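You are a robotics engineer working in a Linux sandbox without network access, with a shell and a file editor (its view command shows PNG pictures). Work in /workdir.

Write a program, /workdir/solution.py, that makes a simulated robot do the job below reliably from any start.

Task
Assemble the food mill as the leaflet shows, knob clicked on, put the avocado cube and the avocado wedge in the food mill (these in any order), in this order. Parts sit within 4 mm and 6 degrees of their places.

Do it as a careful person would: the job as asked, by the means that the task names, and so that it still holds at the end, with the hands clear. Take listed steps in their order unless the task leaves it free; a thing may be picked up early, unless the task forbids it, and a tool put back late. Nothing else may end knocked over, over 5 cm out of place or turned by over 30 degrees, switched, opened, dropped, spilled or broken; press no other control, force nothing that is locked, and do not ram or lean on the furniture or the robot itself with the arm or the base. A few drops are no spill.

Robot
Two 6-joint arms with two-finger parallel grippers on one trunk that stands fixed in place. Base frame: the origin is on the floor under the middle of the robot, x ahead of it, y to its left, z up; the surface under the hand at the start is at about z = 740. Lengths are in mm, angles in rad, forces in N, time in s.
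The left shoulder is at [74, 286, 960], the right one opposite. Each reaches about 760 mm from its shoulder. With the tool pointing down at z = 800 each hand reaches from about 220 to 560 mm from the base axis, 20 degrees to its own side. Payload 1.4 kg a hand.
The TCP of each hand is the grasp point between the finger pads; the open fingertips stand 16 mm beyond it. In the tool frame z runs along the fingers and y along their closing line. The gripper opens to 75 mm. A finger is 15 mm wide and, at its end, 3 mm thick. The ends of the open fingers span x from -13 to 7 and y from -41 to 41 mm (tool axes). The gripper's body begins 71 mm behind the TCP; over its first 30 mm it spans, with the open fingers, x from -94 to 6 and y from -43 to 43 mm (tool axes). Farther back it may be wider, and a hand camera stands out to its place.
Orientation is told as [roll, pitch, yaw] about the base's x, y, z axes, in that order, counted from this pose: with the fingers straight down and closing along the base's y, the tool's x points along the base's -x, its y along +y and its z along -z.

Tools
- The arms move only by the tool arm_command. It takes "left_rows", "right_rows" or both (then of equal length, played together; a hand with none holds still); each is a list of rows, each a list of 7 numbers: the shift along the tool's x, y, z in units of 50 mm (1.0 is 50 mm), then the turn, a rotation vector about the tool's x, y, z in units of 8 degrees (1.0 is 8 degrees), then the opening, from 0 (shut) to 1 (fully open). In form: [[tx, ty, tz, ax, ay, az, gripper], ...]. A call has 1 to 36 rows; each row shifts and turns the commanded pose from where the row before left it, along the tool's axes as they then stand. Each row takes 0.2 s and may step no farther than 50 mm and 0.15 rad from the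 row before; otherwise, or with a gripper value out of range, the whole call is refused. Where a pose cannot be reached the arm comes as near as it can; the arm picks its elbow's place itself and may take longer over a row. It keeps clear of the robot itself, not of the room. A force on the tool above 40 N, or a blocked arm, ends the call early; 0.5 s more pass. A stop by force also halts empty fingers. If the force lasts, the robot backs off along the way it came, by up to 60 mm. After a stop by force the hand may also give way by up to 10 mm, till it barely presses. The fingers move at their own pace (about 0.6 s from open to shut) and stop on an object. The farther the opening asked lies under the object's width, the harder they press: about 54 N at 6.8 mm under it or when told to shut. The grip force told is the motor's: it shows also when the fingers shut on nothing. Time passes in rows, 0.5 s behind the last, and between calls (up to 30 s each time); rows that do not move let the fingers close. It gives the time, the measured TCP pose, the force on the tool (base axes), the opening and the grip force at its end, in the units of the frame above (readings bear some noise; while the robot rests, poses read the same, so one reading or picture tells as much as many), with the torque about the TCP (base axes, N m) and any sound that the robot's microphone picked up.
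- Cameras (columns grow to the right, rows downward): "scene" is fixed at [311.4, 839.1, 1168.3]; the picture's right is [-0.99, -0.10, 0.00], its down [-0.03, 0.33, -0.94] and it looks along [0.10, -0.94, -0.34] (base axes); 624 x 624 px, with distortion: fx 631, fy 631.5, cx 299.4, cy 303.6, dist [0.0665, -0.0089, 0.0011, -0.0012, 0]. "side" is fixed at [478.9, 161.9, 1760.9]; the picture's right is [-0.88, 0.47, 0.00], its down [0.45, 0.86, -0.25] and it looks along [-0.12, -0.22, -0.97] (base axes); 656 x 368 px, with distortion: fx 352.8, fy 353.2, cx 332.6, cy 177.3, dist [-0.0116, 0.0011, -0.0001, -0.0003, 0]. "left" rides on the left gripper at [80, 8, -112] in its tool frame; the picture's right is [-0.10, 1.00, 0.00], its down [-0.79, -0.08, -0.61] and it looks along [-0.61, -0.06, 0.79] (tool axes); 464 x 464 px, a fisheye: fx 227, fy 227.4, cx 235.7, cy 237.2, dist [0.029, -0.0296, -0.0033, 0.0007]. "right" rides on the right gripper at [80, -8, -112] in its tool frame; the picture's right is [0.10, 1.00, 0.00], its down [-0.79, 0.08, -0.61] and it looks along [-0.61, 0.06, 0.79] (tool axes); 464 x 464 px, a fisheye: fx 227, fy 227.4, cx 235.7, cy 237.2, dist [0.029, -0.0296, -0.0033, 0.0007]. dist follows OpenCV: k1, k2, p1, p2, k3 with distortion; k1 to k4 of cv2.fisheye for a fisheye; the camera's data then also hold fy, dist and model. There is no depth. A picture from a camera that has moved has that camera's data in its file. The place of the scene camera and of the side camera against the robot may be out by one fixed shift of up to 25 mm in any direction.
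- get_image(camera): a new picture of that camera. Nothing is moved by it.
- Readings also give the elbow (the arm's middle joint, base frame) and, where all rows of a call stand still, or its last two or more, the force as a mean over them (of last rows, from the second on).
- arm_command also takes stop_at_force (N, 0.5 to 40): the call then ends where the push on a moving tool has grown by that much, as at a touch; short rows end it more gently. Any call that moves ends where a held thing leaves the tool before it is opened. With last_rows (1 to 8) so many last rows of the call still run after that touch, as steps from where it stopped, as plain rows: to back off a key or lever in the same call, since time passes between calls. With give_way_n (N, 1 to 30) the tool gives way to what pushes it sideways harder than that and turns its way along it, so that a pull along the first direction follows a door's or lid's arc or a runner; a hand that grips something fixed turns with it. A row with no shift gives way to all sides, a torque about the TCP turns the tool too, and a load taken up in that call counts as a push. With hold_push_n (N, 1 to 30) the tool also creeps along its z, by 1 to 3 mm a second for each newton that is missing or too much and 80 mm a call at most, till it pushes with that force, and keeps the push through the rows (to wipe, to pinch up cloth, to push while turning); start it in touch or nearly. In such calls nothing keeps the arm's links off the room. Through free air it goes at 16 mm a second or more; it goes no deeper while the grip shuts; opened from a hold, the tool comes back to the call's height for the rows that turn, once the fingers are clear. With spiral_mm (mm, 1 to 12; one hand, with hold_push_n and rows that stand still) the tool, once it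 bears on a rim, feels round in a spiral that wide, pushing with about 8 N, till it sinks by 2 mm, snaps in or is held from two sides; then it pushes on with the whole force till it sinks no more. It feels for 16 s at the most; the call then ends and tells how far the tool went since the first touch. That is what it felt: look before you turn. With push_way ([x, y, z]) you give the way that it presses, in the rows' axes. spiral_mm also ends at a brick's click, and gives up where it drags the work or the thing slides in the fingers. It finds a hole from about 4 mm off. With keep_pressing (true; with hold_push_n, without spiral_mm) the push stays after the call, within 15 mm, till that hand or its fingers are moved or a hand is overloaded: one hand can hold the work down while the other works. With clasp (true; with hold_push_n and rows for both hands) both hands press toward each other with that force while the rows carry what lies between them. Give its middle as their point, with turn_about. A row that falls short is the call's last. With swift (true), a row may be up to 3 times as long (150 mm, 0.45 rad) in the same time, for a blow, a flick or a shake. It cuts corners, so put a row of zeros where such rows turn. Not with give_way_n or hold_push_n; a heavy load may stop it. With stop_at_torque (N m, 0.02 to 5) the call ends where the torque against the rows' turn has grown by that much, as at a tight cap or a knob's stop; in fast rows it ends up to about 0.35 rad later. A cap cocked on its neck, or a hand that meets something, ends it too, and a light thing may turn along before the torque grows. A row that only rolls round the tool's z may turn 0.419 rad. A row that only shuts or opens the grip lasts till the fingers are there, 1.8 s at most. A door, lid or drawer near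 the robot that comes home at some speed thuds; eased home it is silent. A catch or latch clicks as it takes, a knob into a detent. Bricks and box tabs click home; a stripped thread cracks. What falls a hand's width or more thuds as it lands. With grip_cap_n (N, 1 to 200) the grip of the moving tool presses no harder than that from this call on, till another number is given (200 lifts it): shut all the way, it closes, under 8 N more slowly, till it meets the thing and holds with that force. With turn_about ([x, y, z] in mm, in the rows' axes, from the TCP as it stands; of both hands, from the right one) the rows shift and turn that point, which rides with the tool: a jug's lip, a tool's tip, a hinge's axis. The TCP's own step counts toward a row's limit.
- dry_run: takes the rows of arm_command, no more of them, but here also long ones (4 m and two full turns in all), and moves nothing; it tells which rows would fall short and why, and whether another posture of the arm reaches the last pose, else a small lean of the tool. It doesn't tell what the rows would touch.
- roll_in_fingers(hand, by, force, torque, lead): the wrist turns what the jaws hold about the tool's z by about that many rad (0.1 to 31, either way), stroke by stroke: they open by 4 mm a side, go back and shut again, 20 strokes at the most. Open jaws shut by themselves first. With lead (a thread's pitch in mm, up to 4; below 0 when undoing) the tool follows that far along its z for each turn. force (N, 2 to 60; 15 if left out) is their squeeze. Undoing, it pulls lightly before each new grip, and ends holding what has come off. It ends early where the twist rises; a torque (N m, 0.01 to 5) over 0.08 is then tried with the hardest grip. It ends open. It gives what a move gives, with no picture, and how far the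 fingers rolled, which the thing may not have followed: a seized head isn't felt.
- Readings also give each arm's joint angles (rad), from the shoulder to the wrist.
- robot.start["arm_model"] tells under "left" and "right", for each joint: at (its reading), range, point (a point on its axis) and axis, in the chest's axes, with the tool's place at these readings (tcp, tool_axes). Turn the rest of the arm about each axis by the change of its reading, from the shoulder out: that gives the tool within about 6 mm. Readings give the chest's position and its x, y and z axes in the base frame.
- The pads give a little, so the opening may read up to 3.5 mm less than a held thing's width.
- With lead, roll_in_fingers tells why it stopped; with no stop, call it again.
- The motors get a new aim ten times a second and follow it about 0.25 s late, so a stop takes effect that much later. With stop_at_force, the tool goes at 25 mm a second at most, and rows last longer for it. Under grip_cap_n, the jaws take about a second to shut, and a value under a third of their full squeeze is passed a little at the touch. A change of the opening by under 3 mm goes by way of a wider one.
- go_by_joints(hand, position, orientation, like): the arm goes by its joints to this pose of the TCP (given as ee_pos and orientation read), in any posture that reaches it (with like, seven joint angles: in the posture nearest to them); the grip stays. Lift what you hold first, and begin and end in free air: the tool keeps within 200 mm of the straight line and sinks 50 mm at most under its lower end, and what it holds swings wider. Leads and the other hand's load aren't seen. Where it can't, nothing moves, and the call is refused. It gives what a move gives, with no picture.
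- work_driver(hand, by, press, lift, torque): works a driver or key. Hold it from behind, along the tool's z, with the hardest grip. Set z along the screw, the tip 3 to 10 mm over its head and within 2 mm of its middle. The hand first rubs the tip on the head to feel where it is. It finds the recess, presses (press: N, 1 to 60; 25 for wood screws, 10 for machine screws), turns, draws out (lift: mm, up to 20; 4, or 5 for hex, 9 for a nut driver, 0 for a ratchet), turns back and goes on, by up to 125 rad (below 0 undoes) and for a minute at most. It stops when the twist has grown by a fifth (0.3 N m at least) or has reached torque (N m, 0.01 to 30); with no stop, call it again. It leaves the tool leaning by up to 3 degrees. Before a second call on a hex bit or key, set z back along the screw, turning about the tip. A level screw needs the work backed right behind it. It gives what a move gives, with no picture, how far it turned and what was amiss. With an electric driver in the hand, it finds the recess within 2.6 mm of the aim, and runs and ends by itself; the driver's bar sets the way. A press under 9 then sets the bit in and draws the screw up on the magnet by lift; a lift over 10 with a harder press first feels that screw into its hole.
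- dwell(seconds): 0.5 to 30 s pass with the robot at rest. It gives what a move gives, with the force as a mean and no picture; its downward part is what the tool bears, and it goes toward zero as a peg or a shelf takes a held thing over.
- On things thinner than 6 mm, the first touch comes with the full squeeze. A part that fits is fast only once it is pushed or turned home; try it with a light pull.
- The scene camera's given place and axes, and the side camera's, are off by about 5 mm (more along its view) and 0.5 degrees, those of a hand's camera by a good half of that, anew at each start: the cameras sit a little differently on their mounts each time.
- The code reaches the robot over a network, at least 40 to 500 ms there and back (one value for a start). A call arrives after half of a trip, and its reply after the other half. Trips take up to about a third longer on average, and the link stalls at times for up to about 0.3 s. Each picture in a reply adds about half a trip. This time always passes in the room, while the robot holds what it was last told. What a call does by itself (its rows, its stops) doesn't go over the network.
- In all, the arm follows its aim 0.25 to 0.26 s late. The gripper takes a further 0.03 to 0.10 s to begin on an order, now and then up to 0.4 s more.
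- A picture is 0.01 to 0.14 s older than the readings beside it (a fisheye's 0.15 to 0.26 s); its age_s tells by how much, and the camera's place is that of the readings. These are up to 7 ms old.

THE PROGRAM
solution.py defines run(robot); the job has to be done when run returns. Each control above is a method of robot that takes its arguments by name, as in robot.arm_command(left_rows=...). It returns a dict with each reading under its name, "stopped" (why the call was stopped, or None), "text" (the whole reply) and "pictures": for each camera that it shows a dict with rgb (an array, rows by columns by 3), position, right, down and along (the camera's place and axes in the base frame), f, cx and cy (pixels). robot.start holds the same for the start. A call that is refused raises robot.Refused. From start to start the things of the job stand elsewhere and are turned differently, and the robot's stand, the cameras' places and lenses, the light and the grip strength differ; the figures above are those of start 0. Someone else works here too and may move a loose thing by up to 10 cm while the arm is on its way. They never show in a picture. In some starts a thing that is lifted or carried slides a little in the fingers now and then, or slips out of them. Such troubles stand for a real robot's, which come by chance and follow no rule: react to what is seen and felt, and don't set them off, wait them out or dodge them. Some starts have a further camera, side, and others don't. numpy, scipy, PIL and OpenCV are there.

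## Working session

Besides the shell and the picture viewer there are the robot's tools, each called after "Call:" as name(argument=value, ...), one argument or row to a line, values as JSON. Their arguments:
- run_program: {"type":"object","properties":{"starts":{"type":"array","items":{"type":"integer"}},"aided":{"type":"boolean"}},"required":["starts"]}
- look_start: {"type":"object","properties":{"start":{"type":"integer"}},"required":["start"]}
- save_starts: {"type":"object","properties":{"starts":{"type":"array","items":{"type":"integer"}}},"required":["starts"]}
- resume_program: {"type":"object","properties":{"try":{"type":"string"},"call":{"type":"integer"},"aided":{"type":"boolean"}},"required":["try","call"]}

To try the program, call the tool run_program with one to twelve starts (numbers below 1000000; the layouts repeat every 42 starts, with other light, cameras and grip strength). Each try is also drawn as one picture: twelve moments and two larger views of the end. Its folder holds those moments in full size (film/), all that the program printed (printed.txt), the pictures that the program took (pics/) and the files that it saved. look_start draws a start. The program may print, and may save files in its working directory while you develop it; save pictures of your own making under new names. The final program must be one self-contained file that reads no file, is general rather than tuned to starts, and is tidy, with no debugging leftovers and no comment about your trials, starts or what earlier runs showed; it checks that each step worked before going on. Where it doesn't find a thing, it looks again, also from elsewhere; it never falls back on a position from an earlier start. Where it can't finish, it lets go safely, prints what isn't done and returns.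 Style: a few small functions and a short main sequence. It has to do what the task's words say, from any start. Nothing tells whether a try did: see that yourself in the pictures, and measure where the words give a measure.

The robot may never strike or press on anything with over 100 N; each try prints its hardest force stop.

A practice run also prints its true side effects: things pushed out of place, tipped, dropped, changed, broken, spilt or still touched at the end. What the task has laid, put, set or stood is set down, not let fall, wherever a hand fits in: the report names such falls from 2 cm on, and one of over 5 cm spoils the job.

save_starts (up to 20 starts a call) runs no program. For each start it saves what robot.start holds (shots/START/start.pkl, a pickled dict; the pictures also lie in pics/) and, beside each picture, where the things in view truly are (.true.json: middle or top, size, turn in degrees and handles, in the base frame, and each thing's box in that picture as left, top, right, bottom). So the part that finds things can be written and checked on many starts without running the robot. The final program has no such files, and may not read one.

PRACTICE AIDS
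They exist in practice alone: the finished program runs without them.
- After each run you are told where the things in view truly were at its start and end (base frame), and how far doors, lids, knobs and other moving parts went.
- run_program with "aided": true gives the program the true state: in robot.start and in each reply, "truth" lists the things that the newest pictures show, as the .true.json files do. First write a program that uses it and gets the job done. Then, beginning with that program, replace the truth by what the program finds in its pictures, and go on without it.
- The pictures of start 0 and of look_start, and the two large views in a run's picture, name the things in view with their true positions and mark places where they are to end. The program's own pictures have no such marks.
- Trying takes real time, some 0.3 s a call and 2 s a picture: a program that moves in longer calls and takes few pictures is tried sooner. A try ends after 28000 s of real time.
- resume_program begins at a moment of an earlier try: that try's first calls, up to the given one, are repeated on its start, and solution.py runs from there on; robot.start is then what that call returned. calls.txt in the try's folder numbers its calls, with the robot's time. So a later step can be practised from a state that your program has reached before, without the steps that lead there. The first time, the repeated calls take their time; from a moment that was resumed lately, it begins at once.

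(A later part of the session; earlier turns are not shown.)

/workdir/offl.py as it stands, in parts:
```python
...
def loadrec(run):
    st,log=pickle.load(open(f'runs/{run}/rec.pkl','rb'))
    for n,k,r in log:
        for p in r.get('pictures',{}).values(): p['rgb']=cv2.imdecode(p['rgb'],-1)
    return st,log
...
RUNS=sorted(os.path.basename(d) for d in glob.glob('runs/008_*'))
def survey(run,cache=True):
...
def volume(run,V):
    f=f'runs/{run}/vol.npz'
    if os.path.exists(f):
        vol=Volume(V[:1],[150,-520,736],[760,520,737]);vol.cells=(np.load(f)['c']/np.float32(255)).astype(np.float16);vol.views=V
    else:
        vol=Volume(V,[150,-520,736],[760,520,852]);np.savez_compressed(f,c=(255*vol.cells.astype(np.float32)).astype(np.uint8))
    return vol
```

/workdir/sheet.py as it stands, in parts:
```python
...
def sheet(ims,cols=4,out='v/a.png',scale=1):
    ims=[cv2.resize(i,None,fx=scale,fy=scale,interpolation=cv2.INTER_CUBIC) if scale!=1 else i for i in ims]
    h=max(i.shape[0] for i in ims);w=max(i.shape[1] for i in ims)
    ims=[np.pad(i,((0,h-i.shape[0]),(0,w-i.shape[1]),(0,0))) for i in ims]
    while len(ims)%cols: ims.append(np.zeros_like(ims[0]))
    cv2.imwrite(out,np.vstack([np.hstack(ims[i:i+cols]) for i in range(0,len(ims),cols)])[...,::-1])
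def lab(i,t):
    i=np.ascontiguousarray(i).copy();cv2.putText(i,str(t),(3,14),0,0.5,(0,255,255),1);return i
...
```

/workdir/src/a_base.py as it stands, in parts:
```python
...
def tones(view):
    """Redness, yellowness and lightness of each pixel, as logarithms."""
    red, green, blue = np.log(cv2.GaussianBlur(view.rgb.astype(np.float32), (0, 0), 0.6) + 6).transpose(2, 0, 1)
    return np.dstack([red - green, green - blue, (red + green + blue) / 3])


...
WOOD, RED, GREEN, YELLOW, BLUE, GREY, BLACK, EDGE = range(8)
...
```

```bash
cd /workdir; cat src/f_search.py src/h_arm.py; cat rec.py x2.py offl.py dev.py t1.py
```

```text
# ---------------------------------------------------------------- finding the things

class Volume:
    """For each small cell of a box of space, the mean colours that the views show in its direction."""
    CELL = np.array([3.0, 3.0, 4.0])

    def __init__(self, views, low, high):
        self.low, self.views = np.asarray(low, float), views
        x, y, heights = (np.arange(a, b, step) for a, b, step in zip(low, high, self.CELL))
        pictures = [(255 * np.dstack([colours(view), np.ones(view.clear.shape)]) * view.clear[..., None]).astype(np.uint8)
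                    for view in views]
        self.cells = np.zeros((len(x), len(y), len(heights), 8), np.float16)
        for k, z in enumerate(heights):
            layer, total = grid(x, y, [z]).reshape(len(x), len(y), 3), np.float32(0)
            for view, picture in zip(views, pictures):
                nearness = np.minimum(1, (250 / norm(layer - view.eye, axis=2, keepdims=True)) ** 3).astype(np.float32)
                total = total + nearness * sample(picture, view.project(layer))
            self.cells[:, :, k] = total[..., :8] / (total[..., 8:] + 10)

    def match(self, thing, places, count=None):
        """How well the colours at these places of a thing's marks agree with it."""
        colour, sign = thing.marks[:count, 3].astype(int), thing.marks[:count, 4]
        i, j, k = (np.clip((places[..., n] - self.low[n]) / self.CELL[n] + 0.5, 0, self.cells.shape[n] - 1).astype(np.int32)
                   for n in range(3))
        return (self.cells[i, j, k, colour] * (self.area[i, j] | (sign < 0))).astype(np.float32) @ sign / (sign > 0).sum()

    def draw_cells(self, colour, heights, rng):
        """Random places at these heights where a patch of the colour stands out."""
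        layers = self.cells[..., colour].astype(np.float32).transpose(2, 0, 1)
        weight = np.maximum(layers - ndimage.uniform_filter(layers, (1, 13, 13)), 0) ** 3 * self.area + 1e-9
        sums = np.cumsum(weight, dtype=float)
        ends = np.r_[0, sums.reshape(len(layers), -1)[:, -1]]
        k = np.clip(np.round((heights - self.low[2]) / self.CELL[2]).astype(int), 0, len(layers) - 1)
        _, i, j = np.unravel_index(np.searchsorted(sums, rng.uniform(ends[k], ends[k + 1])), layers.shape)
        return np.c_[np.c_[i, j] * self.CELL[:2] + self.low[:2], heights]


def guesses(thing, volume, floors, tilts, count=100000):
    """Poses at which a thing, resting at one of these heights, agrees with the colours: best first."""
    rng = np.random.default_rng(0)
    yaw, roll = rng.uniform(-np.pi, np.pi, (2, 3000))
    turns = (spin('z', yaw) @ spin('y', np.radians(rng.choice(tilts, 3000))) @ spin('z', roll)).astype(np.float32)
    marks, lowest = apply(turns, thing.marks[:, :3]), (turns[:, 2, :3] @ thing.skin[::len(thing.skin) // 400 + 1].T).min(1)
    which = rng.integers(3000, size=count)
    keys = marks[:, ::len(thing.marks) // 48]
    key = keys.mean(1)[which] if keys[0].std(0).max() < 20 else keys[which, rng.integers(48, size=count)]
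    z = rng.choice(floors, count) - lowest[which]
    at = volume.draw_cells(int(thing.marks[0, 3]), z + key[:, 2], rng) - key
    for number, keep in ((16, 12000), (64, 2000), (None, 2000)):
        best = np.argsort(-volume.match(thing, at[:, None] + marks[which, :number], number))[:keep]
        at, which = at[best], which[best]
    frames = distinct(thing, pose(at) @ turns[which], 30)
    freedom = np.array([1, 1, 0.3, 0, 0, 50 / thing.size]) + (len(tilts) > 1) * np.array([0, 0, 0.5, 1, 1, 0])
    for step in (4, 3, 3, 2, 2, 1.5, 1):
        moves = rng.normal(0, step, (len(frames), 20, 6)) * freedom * (np.arange(20) > 0)[:, None]
        tries = about(apply(frames, thing.middle[None]), nudge(moves)) @ frames[:, None]
        scores = volume.match(thing, apply(tries, thing.marks[:, :3]))
        frames = tries[np.arange(len(frames)), scores.argmax(1)]
    return frames[np.argsort(-scores.max(1))]


def distinct(thing, frames, count):
    """The first poses that differ from those before them in place or turn."""
    axis = frames[:, :3, 1 if thing in (CUBE, WEDGE) else 2]
    keys = np.hstack([apply(frames, thing.middle[None])[:, 0] / 14, 2 * (axis[:, None] * axis[..., None]).reshape(-1, 9)])
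    kept, left = [], np.arange(len(frames))
    while len(left) and len(kept) < count:
        kept.append(left[0])
        left = left[norm(keys[left] - keys[left[0]], axis=1) > 1]
    return frames[kept]


def best_views(views, thing, frame, count):
    points = apply(frame, thing.skin[::len(thing.skin) // 50])
    worth = [np.mean(sample(view.clear, view.project(points))) ** 2 / norm(points.mean(0) - view.eye) for view in views]
    return [views[i] for i in np.argsort(worth)[::-1][:count] if worth[i] > 0]


def refine(thing, frame, views, reaches=(4, 3, 2, 1.5)):
    """A thing's pose from its edges, starting at frame, and the share of its outline that lies on edges."""
    centre, tilt = apply(frame, thing.middle[None])[0], 10 * (frame[2, 2] < 0.999 or len(thing.lies) > 1) + 0.1

    def place(x, i, j):
        return pose(x[..., 6 + 3 * j:9 + 3 * j]) @ about(centre, nudge(x[..., :6])) @ frame

    spread = np.r_[6, 6, 3, tilt, tilt, 15, np.repeat([view.play for view in views], 3)]
    x, hits, counts = fit([thing], views, place, spread, reaches)
    return about(centre, nudge(x[:6])) @ frame, hits.sum() / (counts.sum() + 10)


def find(thing, volume, floors):
    """The pose at which a thing shows best, and how well it shows."""
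    others = cKDTree(np.vstack([np.zeros((1, 3))] + [apply(t.frame, t.skin[::3]) for t in THINGS if t.frame is not None and t is not thing]))
    found = []
    for tilts in [[0]] + [thing.lies] * bool(thing.lies):
        frames = guesses(thing, volume, floors, tilts)
        frames = frames[others.query(apply(frames, thing.middle[None])[:, 0])[0] > 6]
        for frame in distinct(thing, frames, 5 if thing.size < 35 else 3):
            frame, share = refine(thing, frame, best_views(volume.views, thing, frame, 5))
            found.append((share * volume.match(thing, apply(frame, thing.marks[:, :3])), share, frame))
    return sorted(found, key=lambda entry: -entry[0])


def counter_area(volume):
    """The cells over the counter, and those among them that nothing tall stands on."""
    wood = ndimage.binary_opening(volume.cells[:, :, 1, WOOD] > 0.6, np.ones((3, 3)))
    labels = ndimage.label(wood)[0]
    spots = np.argwhere(labels == np.bincount(labels[wood]).argmax())[:, ::-1].astype(np.int32)
    counter = cv2.fillConvexPoly(np.zeros(wood.shape, np.uint8), cv2.convexHull(spots), 1) > 0
    return ndimage.binary_erosion(counter)
# ---------------------------------------------------------------- the arms

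def slide(start, end, shares):
    """Poses on the straight way between two poses."""
    return start @ nudge(np.outer(shares, six(inv(start) @ end)))


class Arm:
    """Its true joint angles are the readings q plus error; aim is the pose that it was last told."""

    def __init__(self, robot, name):
        self.robot, self.name, self.side = robot, name, 1 if name == 'right' else -1
        self.offset = self.error = np.zeros(6)
        self.read(robot.start)
        self.aim, self.opening = forward(self.side, self.q), 75.0
        self.mount = self.stated = inv(self.aim) @ picture_frame(robot.start['pictures'][name])

    def read(self, reply):
        turn = Rotation.from_euler('xyz', reply[self.name + '_orientation']).as_matrix()
        self.q = inverse(self.side, pose(reply[self.name + '_ee_pos'], turn) @ spin('y', np.pi))
        self.width, self.reply = reply[self.name + '_width'], reply

    @property
    def tool(self):
        return forward(self.side, self.q + self.error)

    def rows(self, aims):
        steps = six(inv(np.array([self.aim, *aims[:-1]])) @ aims) / [50, 50, 50, 8, 8, 8]
        return [[*step, self.opening / 75] for step in steps.tolist()]

    def send(self, aims, **how):
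        for first in range(0, len(aims), 36):
            part = aims[first:first + 36]
            self.read(self.robot.arm_command(**{self.name + '_rows': self.rows(part)}, **how))
            self.aim = part[-1]
            if self.reply['stopped']:
                self.aim = forward(self.side, self.q)
                return False
        return True

    def swing(self, q, step=35):
        """By the joints to these true angles."""
        start, end = inverse(self.side, self.aim), q - self.error
        travel = np.abs(np.diff(forward(self.side, np.linspace(start, end, 11)), axis=0))
        count = int(10 * max(np.linalg.norm(travel[:, :3, 3], axis=1).max() / step, travel[:, :3, :3].max() / 0.08)) + 2
        return self.send(forward(self.side, np.linspace(start, end, count + 1)[[*range(1, count + 1), -1]]))
import pickle, time, traceback
class Recorder:
    def __init__(s, robot):
        s.robot, s.start, s.Refused, s.log = robot, robot.start, robot.Refused, []
    def __getattr__(s, name):
        if name.startswith('__'): raise AttributeError(name)
        def call(**k):
            r = getattr(s.robot, name)(**k)
            s.log.append((name, k, {**r, 'pictures': {c: {**p, 'rgb': cv2.imencode('.png', p['rgb'])[1]} for c, p in r.get('pictures', {}).items()}}))
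            return r
        return call
    def save(s): pickle.dump((s.start, s.log), open('rec.pkl', 'wb'))
SURVEY = [(300, 330, 0, -10, 0), (290, 120, -20, -10, 0), (430, 0, -40, 10, 0), (545, 40, -25, 28, 0),
          (550, 140, -15, 28, -80), (540, 360, 10, 20, 0), (400, 290, 70, 20, 0), (360, 290, -80, 20, 0)]
def run(robot):
    robot=Recorder(robot)
    arms=[Arm(robot,'left'),Arm(robot,'right')]
    park=lambda a:a.swing(inverse(a.side,pointing([280,-400*a.side,1010],-0.3*a.side)))
    park(arms[1])
    for a in arms:
        for x,y,h,p,r in SURVEY:
            T=pointing([x,-a.side*y,945],-a.side*np.radians(h),np.radians(p))@spin('z',a.side*np.radians(r))
            a.swing(inverse(a.side,T));robot.get_image(camera=a.name)
            if np.abs(a.tool-T).max()>10: print(a.name,x,y,(a.tool-T)[:3,3])
        park(a)
    robot.save()
from dev import *
import os
def loadrec(run):
    st,log=pickle.load(open(f'runs/{run}/rec.pkl','rb'))
    for n,k,r in log:
        for p in r.get('pictures',{}).values(): p['rgb']=cv2.imdecode(p['rgb'],-1)
    return st,log
class Fake:
    def __init__(s,st): s.start=st
def rawviews(run):
    st,log=loadrec(run);arms={h:Arm(Fake(st),h) for h in('left','right')};V=[];T={t['name']:t for t in st.get('truth',[])}
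    for i,(n,k,r) in enumerate(log):
        for t in r.get('truth') or []: T[t['name']]=t
        if n=='get_image':
            v=View(r['pictures'][k['camera']],arms[k['camera']]);v.call=i+1;v.qread=arms[k['camera']].q;V.append(v)
        elif 'left_ee_pos' in r:
            for a in arms.values(): a.read(r)
    return V,arms,T
RUNS=sorted(os.path.basename(d) for d in glob.glob('runs/008_*'))
def survey(run,cache=True):
    f=f'runs/{run}/cal.pkl'
    V,arms,T=rawviews(run);V=V[:16];at=Atlas()
    C=pickle.load(open(f,'rb')) if cache and os.path.exists(f) else None
    for a in arms.values():
        vs=[v for v in V if v.arm is a];a.mount=C[1][a.name] if C else find_mount(vs[2:6]);a.wood=wood_tone(vs)
        for v in vs: v.correct(v.error);mask_hands(v,(v.tool,v.width))
    if C:
        for v,e in zip(V,C[0]): v.correct(e)
        at.views=V
    else:
        for v in V: at.add(v,30)
        at.adjust([8,4,2,1,.7]);at.anchor();at.adjust([6,4,2,1,.7,.5,.5])
        pickle.dump(([v.error for v in V],{h:a.mount for h,a in arms.items()}),open(f,'wb'))
    for a in arms.values(): a.offset=a.error=np.median([v.error for v in V if v.arm is a],0)
    for v in V: v.play=.3
    return at,V,arms,T
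PAL=np.array([(120,80,40),(255,0,0),(0,255,0),(255,255,0),(0,0,255),(255,255,255),(255,0,255),(0,0,0)])
def classes(v): return np.clip(colours(v)@PAL*v.clear[...,None],0,255).astype(np.uint8)
NAMES=dict(zip([t.name for t in THINGS],['yellow pudding basin','mill hopper','blue tasting dish','oak peg board','sieve disc','crank paddle','avocado wedge','avocado cube','lock knob','coil spring']))
def volume(run,V):
    f=f'runs/{run}/vol.npz'
    if os.path.exists(f):
        vol=Volume(V[:1],[150,-520,736],[760,520,737]);vol.cells=(np.load(f)['c']/np.float32(255)).astype(np.float16);vol.views=V
    else:
        vol=Volume(V,[150,-520,736],[760,520,852]);np.savez_compressed(f,c=(255*vol.cells.astype(np.float32)).astype(np.uint8))
    return vol
import glob,pickle,json,time,sys
for f in sorted(glob.glob('/workdir/src/*.py')): exec(compile(open(f).read(),f,'exec'))
from sheet import sheet,lab
np.set_printoptions(precision=2,suppress=True,linewidth=200)
def picframe(p):
    return pose(p['position'],Rotation.from_matrix(np.array([p['right'],p['down'],p['along']]).T).as_matrix())
def readframe(r,h): return pose(r[h+'_ee_pos'],Rotation.from_euler('xyz',r[h+'_orientation']).as_matrix())@spin('y',np.pi)
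def draw(view,items,size=464,pad=12,g=1,centre=None,r=None,text=''):
    D=depth_picture(view,np.vstack([np.zeros((0,3))]+[apply(f,s.skin) for s,f in items if isinstance(s,Shape)]))
    P=[apply(f,s.outline(view,f,2.0)[:,:3] if isinstance(s,Shape) else s) for s,f in items]
    P=[view.project(p[visible(view,p,D)] if isinstance(s,Shape) else p) for p,(s,f) in zip(P,items)]
    A=np.vstack(P) if sum(map(len,P)) else np.array([[0,0],[464,464.]])
    c=(A.min(0)+A.max(0))/2 if centre is None else np.array(centre,float);r=r or min(232,(A.max(0)-A.min(0)).max()/2+pad);k=size/2/r
    M=np.array([[k,0,size/2-k*c[0]],[0,k,size/2-k*c[1]]])
    im=cv2.warpAffine((255*(view.rgb/255.)**g).astype(np.uint8),M,(size,size),flags=cv2.INTER_CUBIC)
    for p,col in zip(P,[(0,255,0),(0,80,255),(255,0,255),(0,255,255),(255,255,0),(255,0,0),(255,255,255)]*3):
        for u in p@M[:,:2].T+M[:,2]: cv2.circle(im,(int(u[0]*4),int(u[1]*4)),3,col,-1,cv2.LINE_AA,2)
    return lab(im,text)
from offl import *
ims=[]
for run in RUNS[:int(sys.argv[1])]:
  at,V,arms,T=survey(run);vol=volume(run,V);print(run,int(run[9:])%42);area=counter_area(vol)
  for th in THINGS: th.frame=None
  for th in THINGS:
    vol.area=area|(th is HOPPER);t0=time.time();R=find(th,vol,[740,744,752] if th.size<70 else [740]);dt=time.time()-t0
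    F=np.array([r[2] for r in R]);th.frame=F[0]
    t=T.get(NAMES[th.name]);c=apply(F,th.middle[None])[:,0]-t['centre']
    good=norm(c[:,:2],axis=1)<28;tilt=np.degrees(np.arccos(np.minimum(1,F[:,2,2])))
    if th.size<65 and th is not DISC or not good[0] or th is BOARD: print(f'  {th.name:14s}{dt:.1f}s', ' '.join(f"{'#' if g else '.'}{r[0]:.2f}/{r[1]:.2f}/{tl:.0f}" for g,r,tl in list(zip(good,R,tilt))[:5]),c[0].round(1),'T',t['tilt'],'yaw',int(np.degrees(wrap(azimuth(F[0,:3,0])-np.radians(t['yaw'])))))
    if th in(KNOB,SPRING,PADDLE): ims.append(draw(best_views(V,th,th.frame,1)[0],[(th,th.frame)],300,8))
sheet(ims,6)
```

View /workdir/start0/pics/000_scene.png

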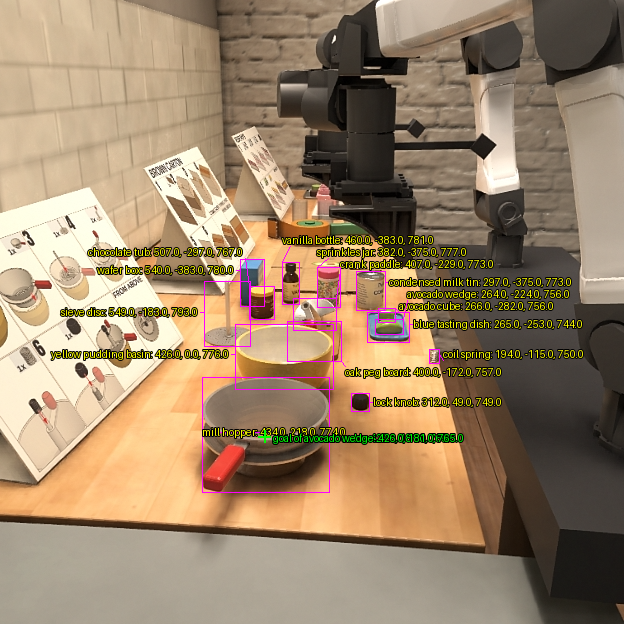

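```bash
cd /workdir; python3 tab.py | head -60; cat tab.py; python3 - <<'E'
from offl import *
st,log=loadrec('008_start126')
for t in st['truth']: print(t)
print(st.keys())
E
```

```text
0 basi 426 0 776 y-91 | hopp 434 218 774 y78 | disc 549 -183 793 y20 | padd 407 -229 773 y118 T50| boar 400 -172 757 y-90 | spri 194 -115 750 y-92 | knob 312 49 749 y48 | cube 266 -282 756 y87 | wedg 264 -224 756 y99 | 
1 basi 353 -87 776 y166 | hopp 358 172 774 y154 | disc 545 -276 793 y84 | padd 318 -388 767 y33 T57| boar 400 -272 757 y-90 | spri 547 -140 750 y15 | knob 378 -408 749 y-177 | cube 263 -239 756 y-109 | wedg 250 -296 756 y-97 | 
2 basi 491 20 776 y-92 | hopp 432 249 774 y108 | disc 580 -140 793 y-90 | padd 461 -186 800 y5 T2| boar 453 -214 757 y-85 | spri 267 -219 754 y11 | knob 257 -138 749 y74 | cube 325 -273 756 y120 | wedg 291 -226 756 y132 | 
3 basi 368 42 776 y22 | hopp 471 313 774 y74 | disc 581 -123 793 y-90 | padd 463 -160 800 y-6 T2| boar 449 -186 757 y-96 | spri 332 -263 750 y116 | knob 280 -212 749 y109 | cube 546 36 756 y-114 | wedg 528 -20 756 y-102 | 
4 basi 556 130 776 y-179 | hopp 496 347 774 y97 | disc 583 -14 793 y-82 | padd 343 -10 767 y33 T57| boar 461 -58 757 y-95 | spri 492 -166 750 y-147 | knob 470 14 761 y36 | cube 361 131 756 y-172 | wedg 305 117 756 y-160 | 
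5 basi 378 117 776 y-103 | hopp 390 335 774 y-91 | disc 544 -16 793 y-89 | padd 415 -53 800 y5 T2| boar 407 -82 757 y-85 | spri 533 114 750 y29 | knob 279 -192 752 y-165 T85| cube 240 -136 756 y-10 | wedg 298 -140 756 y2 | 
6 basi 370 111 776 y-96 | hopp 413 355 774 y86 | disc 469 -81 793 y-95 | padd 310 -68 800 y-1 T2| boar 299 -96 757 y-91 | spri 370 -207 750 y0 | knob 207 -53 749 y156 | cube 213 95 756 y-84 | wedg 226 38 756 y-72 | 
7 basi 528 102 776 y-73 | hopp 555 346 774 y78 | disc 638 -69 793 y-77 | padd 510 -94 800 y0 T2| boar 500 -122 757 y-90 | spri 557 -259 750 y-33 | knob 659 97 749 y-96 | cube 334 -165 756 y35 | wedg 377 -126 756 y47 | 
8 basi 436 -28 776 y88 | hopp 397 163 774 y172 | disc 529 -187 793 y15 | padd 275 -95 767 y-55 T57| boar 386 -237 757 y-82 | spri 254 -304 750 y-79 | knob 310 -243 752 y-112 T143| cube 259 -222 756 y96 | wedg 248 -166 756 y108 | 
9 basi 445 29 776 y16 | hopp 452 248 774 y-164 | disc 586 -154 793 y-98 | padd 497 -181 773 y51 T65| boar 450 -172 757 y-90 | spri 301 3 750 y105 | knob 624 38 749 y31 | cube 320 -206 756 y97 | wedg 307 -149 756 y109 | 
10 basi 502 122 776 y-94 | hopp 446 348 774 y-34 | disc 570 -43 793 y-82 | padd 348 79 767 y-64 T57| boar 450 -72 757 y-90 | spri 330 -147 750 y159 | knob 611 -146 749 y60 | cube 287 -50 756 y8 | wedg 343 -36 756 y20 | 
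11 basi 428 -62 776 y-51 | hopp 446 188 774 y101 | disc 535 -244 793 y-85 | padd 412 -234 800 y-5 T2| boar 400 -260 757 y-95 | spri 193 -208 750 y39 | knob 433 -394 749 y-149 | cube 281 -216 756 y-98 | wedg 278 -274 756 y-86 | 
12 basi 457 65 776 y-90 | hopp 434 298 774 y-125 | disc 582 -113 793 y-84 | padd 349 -161 767 y-88 T57| boar 453 -165 757 y-92 | spri 286 -10 750 y35 | knob 353 -283 749 y50 | cube 274 -73 756 y-93 | wedg 277 -131 756 y-81 | 
13 basi 524 -95 776 y-89 | hopp 443 131 774 y78 | disc 627 -296 793 y-88 | padd 494 -278 800 y-6 T2| boar 481 -305 757 y-96 | spri 406 -30 750 y-127 | knob 632 -128 749 y-61 | cube 357 -197 756 y102 | wedg 340 -141 756 y114 | 
14 basi 468 -19 776 y-89 | hopp 387 201 774 y-85 | disc 325 -262 793 y-20 | padd 556 -152 767 y131 T57| boar 450 -222 757 y-90 | spri 560 -302 750 y170 | knob 380 -169 749 y0 | cube 345 -120 756 y172 | wedg 287 -118 756 y-176 | 
15 basi 479 5 776 y170 | hopp 386 240 774 y64 | disc 511 -142 793 y-90 | padd 400 -231 773 y116 T50| oak p ?? | spri 315 -137 750 y47 | knob 532 -235 749 y-3 | cube 245 -119 756 y86 | wedg 243 -61 756 y98 | 
16 basi 418 121 776 y-4 | hopp 331 345 774 y77 | disc 482 -86 793 y-89 | padd 299 152 767 y84 T57| boar 367 -129 757 y-89 | spri 386 -238 750 y-164 | knob 396 -140 761 y-85 | cube 251 -147 756 y164 | wedg 194 -137 756 y176 | 
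17 basi 465 -82 776 y-153 | hopp 379 170 774 y64 | disc 540 -243 793 y-84 | padd 319 -294 771 y-83 T71| boar 402 -296 757 y-95 | spri 294 -405 750 y-5 | knob 540 -327 749 y129 | cube 269 -104 756 y-59 | wedg 304 -151 756 y-47 | 
18 basi 440 104 776 y-93 | hopp 346 348 774 y35 | disc 523 -33 793 y-90 | padd 405 -44 800 y-4 T2| boar 393 -71 757 y-94 | spri 251 -138 750 y-80 | knob 394 -195 749 y38 | cube 274 77 756 y-122 | wedg 248 25 756 y-110 | 
19 basi 357 73 776 y88 | hopp 550 237 774 y95 | disc 590 -42 793 y-83 | padd 459 -75 800 y-12 T2| boar 443 -100 757 y-102 | spri 245 -58 750 y-28 | knob 483 87 749 y-170 | cube 314 -129 756 y78 | wedg 319 -72 756 y90 | 
20 basi 441 -81 776 y150 | hopp 462 175 774 y61 | disc 590 -259 793 y-97 | padd 460 -244 800 y0 T2| boar 450 -272 757 y-90 | spri 582 -130 750 y49 | knob 420 -369 749 y-46 | cube 331 -331 756 y-108 | wedg 319 -388 756 y-96 | 
21 basi 497 -39 776 y-83 | hopp 406 194 774 y55 | disc 607 -199 793 y-111 | padd 461 -228 800 y0 T2| boar 451 -256 757 y-90 | spri 363 -85 750 y-110 | knob 317 -328 749 y-103 | cube 330 -165 756 y115 | wedg 300 -115 756 y127 | 
22 basi 510 -53 776 y-87 | hopp 458 142 774 y-176 | disc 630 -190 793 y-90 | padd 498 -218 800 y15 T2| boar 496 -248 757 y-75 | spri 392 -125 750 y122 | knob 335 -60 749 y14 | cube 373 -203 756 y-105 | wedg 364 -260 756 y-93 | 
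23 basi 393 -75 776 y-174 | hopp 454 169 774 y112 | disc 636 -215 793 y-104 | padd 588 -50 767 y30 T57| boar 500 -272 757 y-90 | spri 684 -78 747 y47 T90| knob 656 -124 749 y-93 | cube 381 -263 756 y-86 | wedg 391 -320 756 y-74 | 
24 basi 465 60 776 y-90 | hopp 403 234 774 y-177 | disc 594 -114 793 y-88 | padd 329 97 767 y88 T57| boar 465 -116 757 y-88 | spri 563 39 750 y-113 | knob 464 -107 761 y-43 | cube 330 -175 756 y64 | wedg 350 -121 756 y76 | 
25 basi 435 90 776 y26 | hopp 438 328 774 y91 | disc 215 57 793 y71 | padd 317 -185 773 y119 T50| boar 350 -122 757 y-90 | spri 296 81 750 y118 | knob 391 -239 749 y-43 | cube 186 -122 756 y22 | wedg 238 -95 756 y34 | 
26 basi 503 19 776 y-91 | hopp 436 208 774 y-178 | disc 607 -128 793 y-77 | padd 442 -173 800 y15 T2| boar 439 -202 757 y-75 | spri 476 -315 750 y-104 | knob 321 -130 749 y55 | cube 352 -23 756 y75 | wedg 361 34 756 y87 | 
27 basi 544 -27 776 y-81 | hopp 391 190 774 y95 | disc 634 -220 793 y-87 | padd 316 -230 767 y132 T57| boar 487 -235 757 y-94 | spri 403 -18 750 y60 | knob 396 -279 749 y-27 T180| cube 340 -146 756 y54 | wedg 368 -96 756 y66 | 
28 basi 577 -11 776 y-96 | hopp 470 181 774 y-2 | disc 407 9 793 y153 | padd 432 -326 767 y-163 T57| boar 500 -222 757 y-90 | spri 569 -270 750 y126 | knob 609 -256 749 y11 | cube 370 -218 756 y-117 | wedg 349 -272 756 y-105 | 
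29 basi 359 77 776 y-104 | hopp 380 332 774 y-119 | disc 497 -116 793 y-75 | padd 363 -104 800 y5 T2| boar 355 -133 757 y-85 | spri 228 -221 750 y-160 | knob 237 -15 749 y-16 | cube 217 -94 756 y-97 | wedg 216 -152 756 y-85 | 
30 basi 520 11 776 y-6 | hopp 410 320 774 y73 | disc 580 -150 793 y-79 | padd 315 14 767 y-114 T57| boar 450 -172 757 y-90 | spri 248 -242 750 y-155 | knob 344 -294 749 y-166 | cube 329 -71 756 y71 | wedg 342 -14 756 y83 | 
31 basi 319 31 776 y-1 | hopp 396 210 774 y7 | disc 580 -141 793 y-91 | padd 319 -255 767 y3 T57| boar 453 -209 757 y-98 | spri 462 -206 762 y160 | knob 440 -61 749 y155 | cube 553 42 756 y-157 | wedg 503 13 756 y-145 | 
32 basi 358 19 776 y106 | hopp 478 269 774 y97 | disc 568 -16 793 y-87 | padd 532 -138 800 y0 T2| boar 522 -166 757 y-90 | spri 482 25 750 y43 | knob 481 -295 749 y82 | cube 372 -176 756 y-120 | wedg 348 -229 756 y-108 | 
33 basi 386 -99 776 y171 | hopp 354 143 774 y-130 | disc 532 -210 793 y-94 | padd 408 -288 800 y-16 T2| boar 390 -312 757 y-106 | spri 384 -375 762 y-90 | knob 263 -115 749 y-2 | cube 270 -285 756 y-99 | wedg 267 -343 756 y-87 | 
34 basi 415 -40 776 y-90 | hopp 369 173 774 y-169 | disc 530 -218 793 y-89 | padd 368 -144 771 y-144 T71| boar 400 -222 757 y-90 | spri 311 -26 750 y80 | knob 518 -24 749 y-38 | cube 255 -122 756 y-67 | wedg 283 -172 756 y-55 | 
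35 basi 495 -67 776 y-95 | hopp 443 151 774 y97 | disc 643 -175 793 y-99 | padd 473 -214 800 y-7 T2| boar 459 -241 757 y-97 | spri 529 -374 750 y10 | knob 678 -45 749 y-163 | cube 344 -284 756 y-104 | wedg 335 -342 756 y-92 | 
36 basi 354 123 776 y17 | hopp 380 331 774 y-170 | disc 530 -90 793 y-90 | padd 333 -113 771 y-74 T71| boar 415 -120 757 y-87 | spri 501 -201 750 y-89 | knob 533 -165 749 y139 | cube 274 -108 756 y102 | wedg 255 -53 756 y114 | 
37 basi 370 -73 776 y-86 | hopp 328 148 774 y99 | disc 540 -292 793 y-92 | padd 446 -247 773 y69 T65| boar 395 -269 757 y-93 | spri 553 -113 750 y164 | knob 516 -117 749 y-167 | cube 241 -264 756 y-94 | wedg 243 -322 756 y-82 | 
38 basi 520 -89 776 y-103 | hopp 453 147 774 y-136 | disc 634 -275 793 y-78 | padd 341 -181 767 y-78 T57| boar 500 -272 757 y-90 | spri 674 -174 750 y16 | knob 407 -229 749 y-89 | cube 382 -338 756 y-136 | wedg 345 -382 756 y-124 | 
39 basi 423 31 776 y-169 | hopp 331 226 774 y171 | disc 488 -143 793 y-98 | padd 252 -243 767 y79 T57| boar 350 -172 757 y-90 | spri 467 -222 750 y-95 | knob 304 -25 749 y-125 | cube 226 65 756 y-109 | wedg 213 8 756 y-97 | 
40 basi 415 -90 776 y-90 | hopp 409 80 774 y-180 | disc 539 -288 793 y-168 | padd 374 -263 800 y-2 T2| boar 363 -291 757 y-92 | spri 309 -66 750 y-158 | knob 522 -87 749 y134 | cube 281 -128 756 y110 | wedg 256 -76 756 y122 | 
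41 basi 491 -19 776 y-90 | hopp 396 234 774 y-127 | disc 587 -159 793 y-97 | padd 454 -184 800 y1 T2| boar 444 -212 757 y-89 | spri 497 -357 750 y-21 | knob 298 -114 749 y95 | cube 332 -285 756 y81 | wedg 335 -227 756 y93 | 
42 basi 426 0 776 y-91 | hopp 434 219 774 y78 | disc 549 -182 793 y20 | padd 407 -229 773 y118 T50| boar 400 -172 757 y-90 | spri 194 -115 750 y-92 | knob 312 49 749 y48 | cube 266 -282 756 y87 | wedg 264 -224 756 y99 | 
43 basi 353 -87 776 y166 | hopp 358 172 774 y154 | disc 545 -276 793 y84 | padd 318 -388 767 y33 T57| boar 400 -272 757 y-90 | spri 547 -140 750 y15 | knob 378 -408 749 y-177 | cube 263 -239 756 y-109 | wedg 250 -296 756 y-97 | 
44 basi 491 20 776 y-92 | hopp 432 249 774 y108 | disc 580 -140 793 y-90 | padd 461 -186 800 y5 T2| boar 453 -214 757 y-85 | spri 266 -219 754 y11 | knob 257 -138 749 y74 | cube 325 -273 756 y120 | wedg 291 -226 756 y132 | 
45 basi 368 42 776 y22 | hopp 471 313 774 y74 | disc 582 -123 793 y-89 | padd 463 -159 800 y-6 T2| boar 449 -186 757 y-96 | spri 332 -263 750 y116 | knob 280 -212 749 y109 | cube 546 36 756 y-114 | wedg 528 -20 756 y-102 | 
84 basi 426 0 776 y-91 | hopp 434 218 774 y78 | disc 549 -183 793 y20 | padd 407 -229 773 y118 T50| boar 400 -172 757 y-90 | spri 194 -115 750 y-92 | knob 312 49 749 y48 | cube 266 -282 756 y87 | wedg 264 -224 756 y99 | 
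85 basi 353 -87 776 y166 | hopp 358 172 774 y154 | disc 545 -276 793 y84 | padd 318 -388 767 y33 T57| boar 400 -272 757 y-90 | spri 547 -140 750 y15 | knob 378 -408 749 y-177 | cube 263 -239 756 y-109 | wedg 250 -296 756 y-97 | 
import json,glob,pickle,sys,os
def truth(s):
    T={}
    for f in glob.glob(f'shots/{s}/pics/*.true.json'):
        for t in json.load(open(f))['things']: T.setdefault(t['name'],t)
    return T
if __name__=='__main__':
  names=['yellow pudding basin','mill hopper','sieve disc','crank paddle','oak peg board','coil spring','lock knob','avocado cube','avocado wedge']
  for s in list(range(46))+[84,85]:
    if not os.path.exists(f'shots/{s}'): continue
    T=truth(s)
    print(s,end=' ')
    for n in names:
        t=T.get(n)
        if not t: print(n[:5],'??',end=' | ');continue
        print(n.split()[-1][:4],*[int(v) for v in t['centre']],f"y{int(t['yaw'])}",f"T{t['tilt']}" if t['tilt'] else '',end='| ')
    print()
{'name': 'yellow pudding basin', 'centre': [426.0, 0.0, 776.0], 'size': [144.0, 144.0, 72.0], 'yaw': -91.0, 'tilt': 0, 'foot_top_z': [740.0, 812.0]}
{'name': 'mill hopper', 'centre': [434.0, 218.0, 774.0], 'size': [228.0, 152.0, 68.0], 'yaw': 78.0, 'tilt': 0, 'foot_top_z': [740.0, 808.0]}
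{'name': 'sieve disc', 'centre': [549.0, -183.0, 793.0], 'size': [89.0, 89.0, 106.0], 'yaw': 20.0, 'tilt': 0, 'foot_top_z': [740.0, 846.0]}
{'name': 'crank paddle', 'centre': [407.0, -229.0, 773.0], 'size': [100.0, 83.0, 97.0], 'yaw': 118.0, 'tilt': 50, 'foot_top_z': [692.0, 853.0]}
{'name': 'coil spring', 'centre': [194.0, -115.0, 750.0], 'size': [15.0, 15.0, 20.0], 'yaw': -92.0, 'tilt': 0, 'foot_top_z': [740.0, 760.0]}
{'name': 'lock knob', 'centre': [312.0, 49.0, 749.0], 'size': [24.0, 24.0, 18.0], 'yaw': 48.0, 'tilt': 0, 'foot_top_z': [740.0, 758.0]}
{'name': 'avocado cube', 'centre': [266.0, -282.0, 756.0], 'size': [25.0, 30.0, 24.0], 'yaw': 87.0, 'tilt': 0, 'foot_top_z': [744.0, 768.0]}
{'name': 'food mill', 'top': [426.0, 181.0, 765.0], 'size': [92.0, 92.0], 'yaw': -12.0}
{'name': 'avocado wedge', 'centre': [264.0, -224.0, 756.0], 'size': [25.0, 50.0, 24.0], 'yaw': 99.0, 'tilt': 0, 'foot_top_z': [744.0, 768.0]}
{'name': 'blue tasting dish', 'centre': [265.0, -253.0, 744.0], 'size': [126.0, 70.0, 9.0], 'yaw': 93.0, 'tilt': 0, 'foot_top_z': [740.0, 749.0]}
{'name': 'oak peg board', 'centre': [400.0, -172.0, 757.0], 'size': [150.0, 100.0, 34.0], 'yaw': -90.0, 'tilt': 0, 'foot_top_z': [740.0, 774.0]}
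{'name': 'condensed milk tin', 'centre': [297.0, -375.0, 773.0], 'size': [54.0, 54.0, 66.0], 'yaw': -90.0, 'tilt': 0, 'foot_top_z': [740.0, 806.0]}
{'name': 'sprinkles jar', 'centre': [382.0, -375.0, 777.0], 'size': [44.0, 44.0, 75.0], 'yaw': -90.0, 'tilt': 0, 'foot_top_z': [740.0, 815.0]}
{'name': 'chocolate tub', 'centre': [507.0, -297.0, 767.0], 'size': [47.0, 47.0, 54.0], 'yaw': -90.0, 'tilt': 0, 'foot_top_z': [740.0, 794.0]}
{'name': 'vanilla bottle', 'centre': [460.0, -383.0, 781.0], 'size': [34.0, 34.0, 82.0], 'yaw': -90.0, 'tilt': 0, 'foot_top_z': [740.0, 822.0]}
{'name': 'wafer box', 'centre': [540.0, -383.0, 780.0], 'size': [70.0, 36.0, 80.0], 'yaw': -90.0, 'tilt': 0, 'foot_top_z': [740.0, 820.0]}
dict_keys(['stopped', 'text', 't', 'left_ee_pos', 'left_orientation', 'left_wrist_force', 'left_torque', 'left_width', 'left_finger_force', 'left_joint angles', 'left_elbow', 'right_ee_pos', 'right_orientation', 'right_wrist_force', 'right_torque', 'right_width', 'right_finger_force', 'right_joint angles', 'right_elbow', 'chest position', 'chest axes', 'truth', 'pictures', 'arm_model'])
```

```bash
cd /workdir; cat sheet.py; cat > t1.py <<'E'
from offl import *
ims=[]
for run in RUNS[:8]:
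  at,V,arms,T=survey(run);vol=volume(run,V)
  w=vol.cells[:,:,1,WOOD].astype(np.float32);w2=vol.cells[:,:,4,WOOD].astype(np.float32)
  im=np.dstack([w<0.15,w,w2<0.1]);im=(255*im[::-1,::-1]).astype(np.uint8)
  ims.append(lab(cv2.resize(im,None,fx=2,fy=2,interpolation=cv2.INTER_NEAREST),run))
sheet(ims,2)
E
python3 t1.py
```

```text
import pickle,sys,cv2,numpy as np
def sheet(ims,cols=4,out='v/a.png',scale=1):
    ims=[cv2.resize(i,None,fx=scale,fy=scale,interpolation=cv2.INTER_CUBIC) if scale!=1 else i for i in ims]
    h=max(i.shape[0] for i in ims);w=max(i.shape[1] for i in ims)
    ims=[np.pad(i,((0,h-i.shape[0]),(0,w-i.shape[1]),(0,0))) for i in ims]
    while len(ims)%cols: ims.append(np.zeros_like(ims[0]))
    cv2.imwrite(out,np.vstack([np.hstack(ims[i:i+cols]) for i in range(0,len(ims),cols)])[...,::-1])
def lab(i,t):
    i=np.ascontiguousarray(i).copy();cv2.putText(i,str(t),(3,14),0,0.5,(0,255,255),1);return i
if __name__=='__main__':
    L=pickle.load(open(sys.argv[1]+'/log.pkl','rb'))['log']
    idx=eval(sys.argv[2]); c=eval(sys.argv[3]) if len(sys.argv)>3 else (0,464,0,464); sc=float(sys.argv[4]) if len(sys.argv)>4 else 1
    ims=[lab(cv2.resize(L[i]['pic']['rgb'][c[0]:c[1],c[2]:c[3]],None,fx=sc,fy=sc,interpolation=cv2.INTER_CUBIC),f"{i} {L[i]['tag']}") for i in idx]
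    sheet(ims,cols=int(sys.argv[5]) if len(sys.argv)>5 else 4)
```

View /workdir/v/a.png

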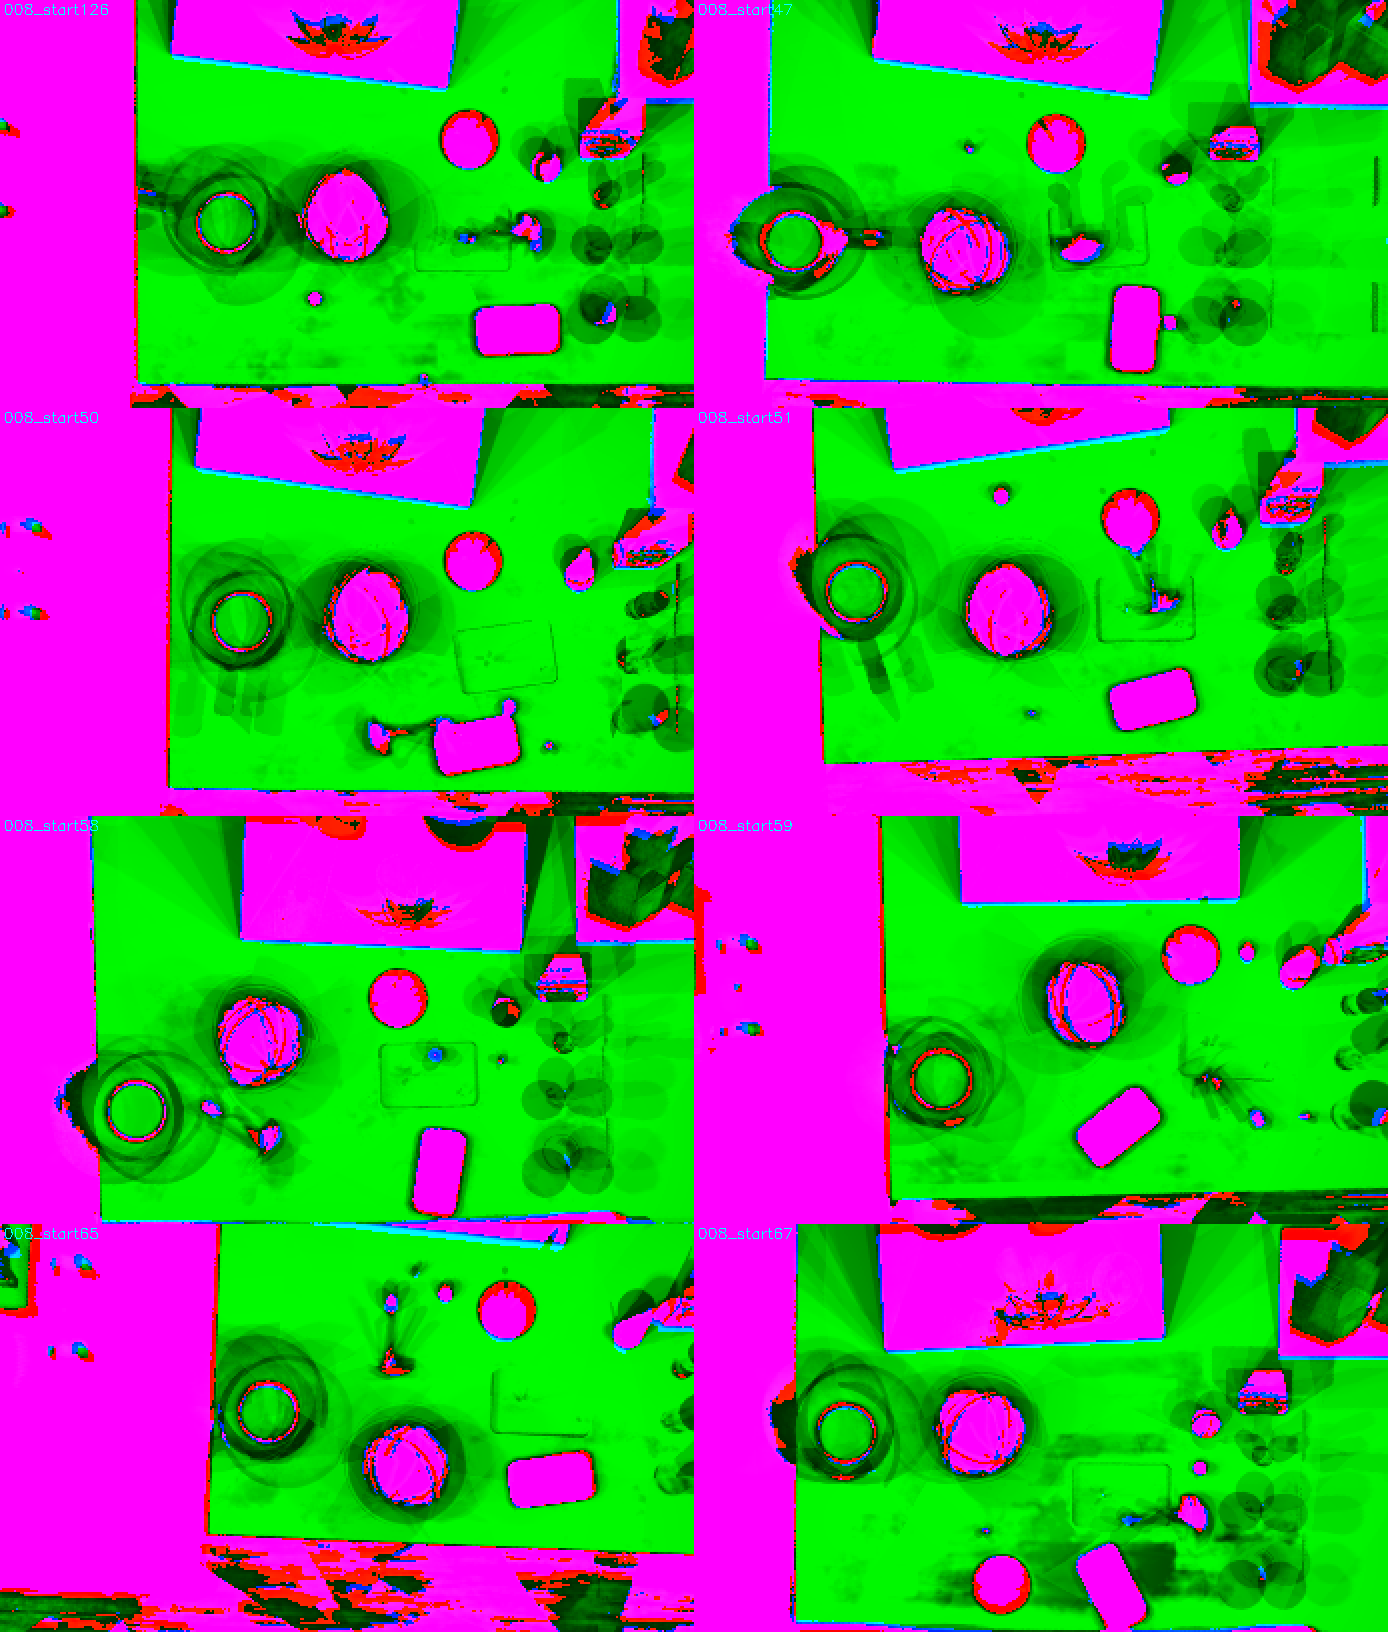

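```bash
cd /workdir; cat > t1.py <<'E'
from offl import *
ims=[]
for run in [RUNS[0],RUNS[7]]:
  at,V,arms,T=survey(run)
  for v in (V[8],V[13],V[15]):
    ims.append(v.rgb)
  for v in (V[8],V[13],V[15]):
    t=tones(v)-v.arm.wood
    ims.append(np.clip(128+t*[600,400,0],0,255).astype(np.uint8))
sheet(ims,3)
E
python3 t1.py
```

```text
(no output)
```

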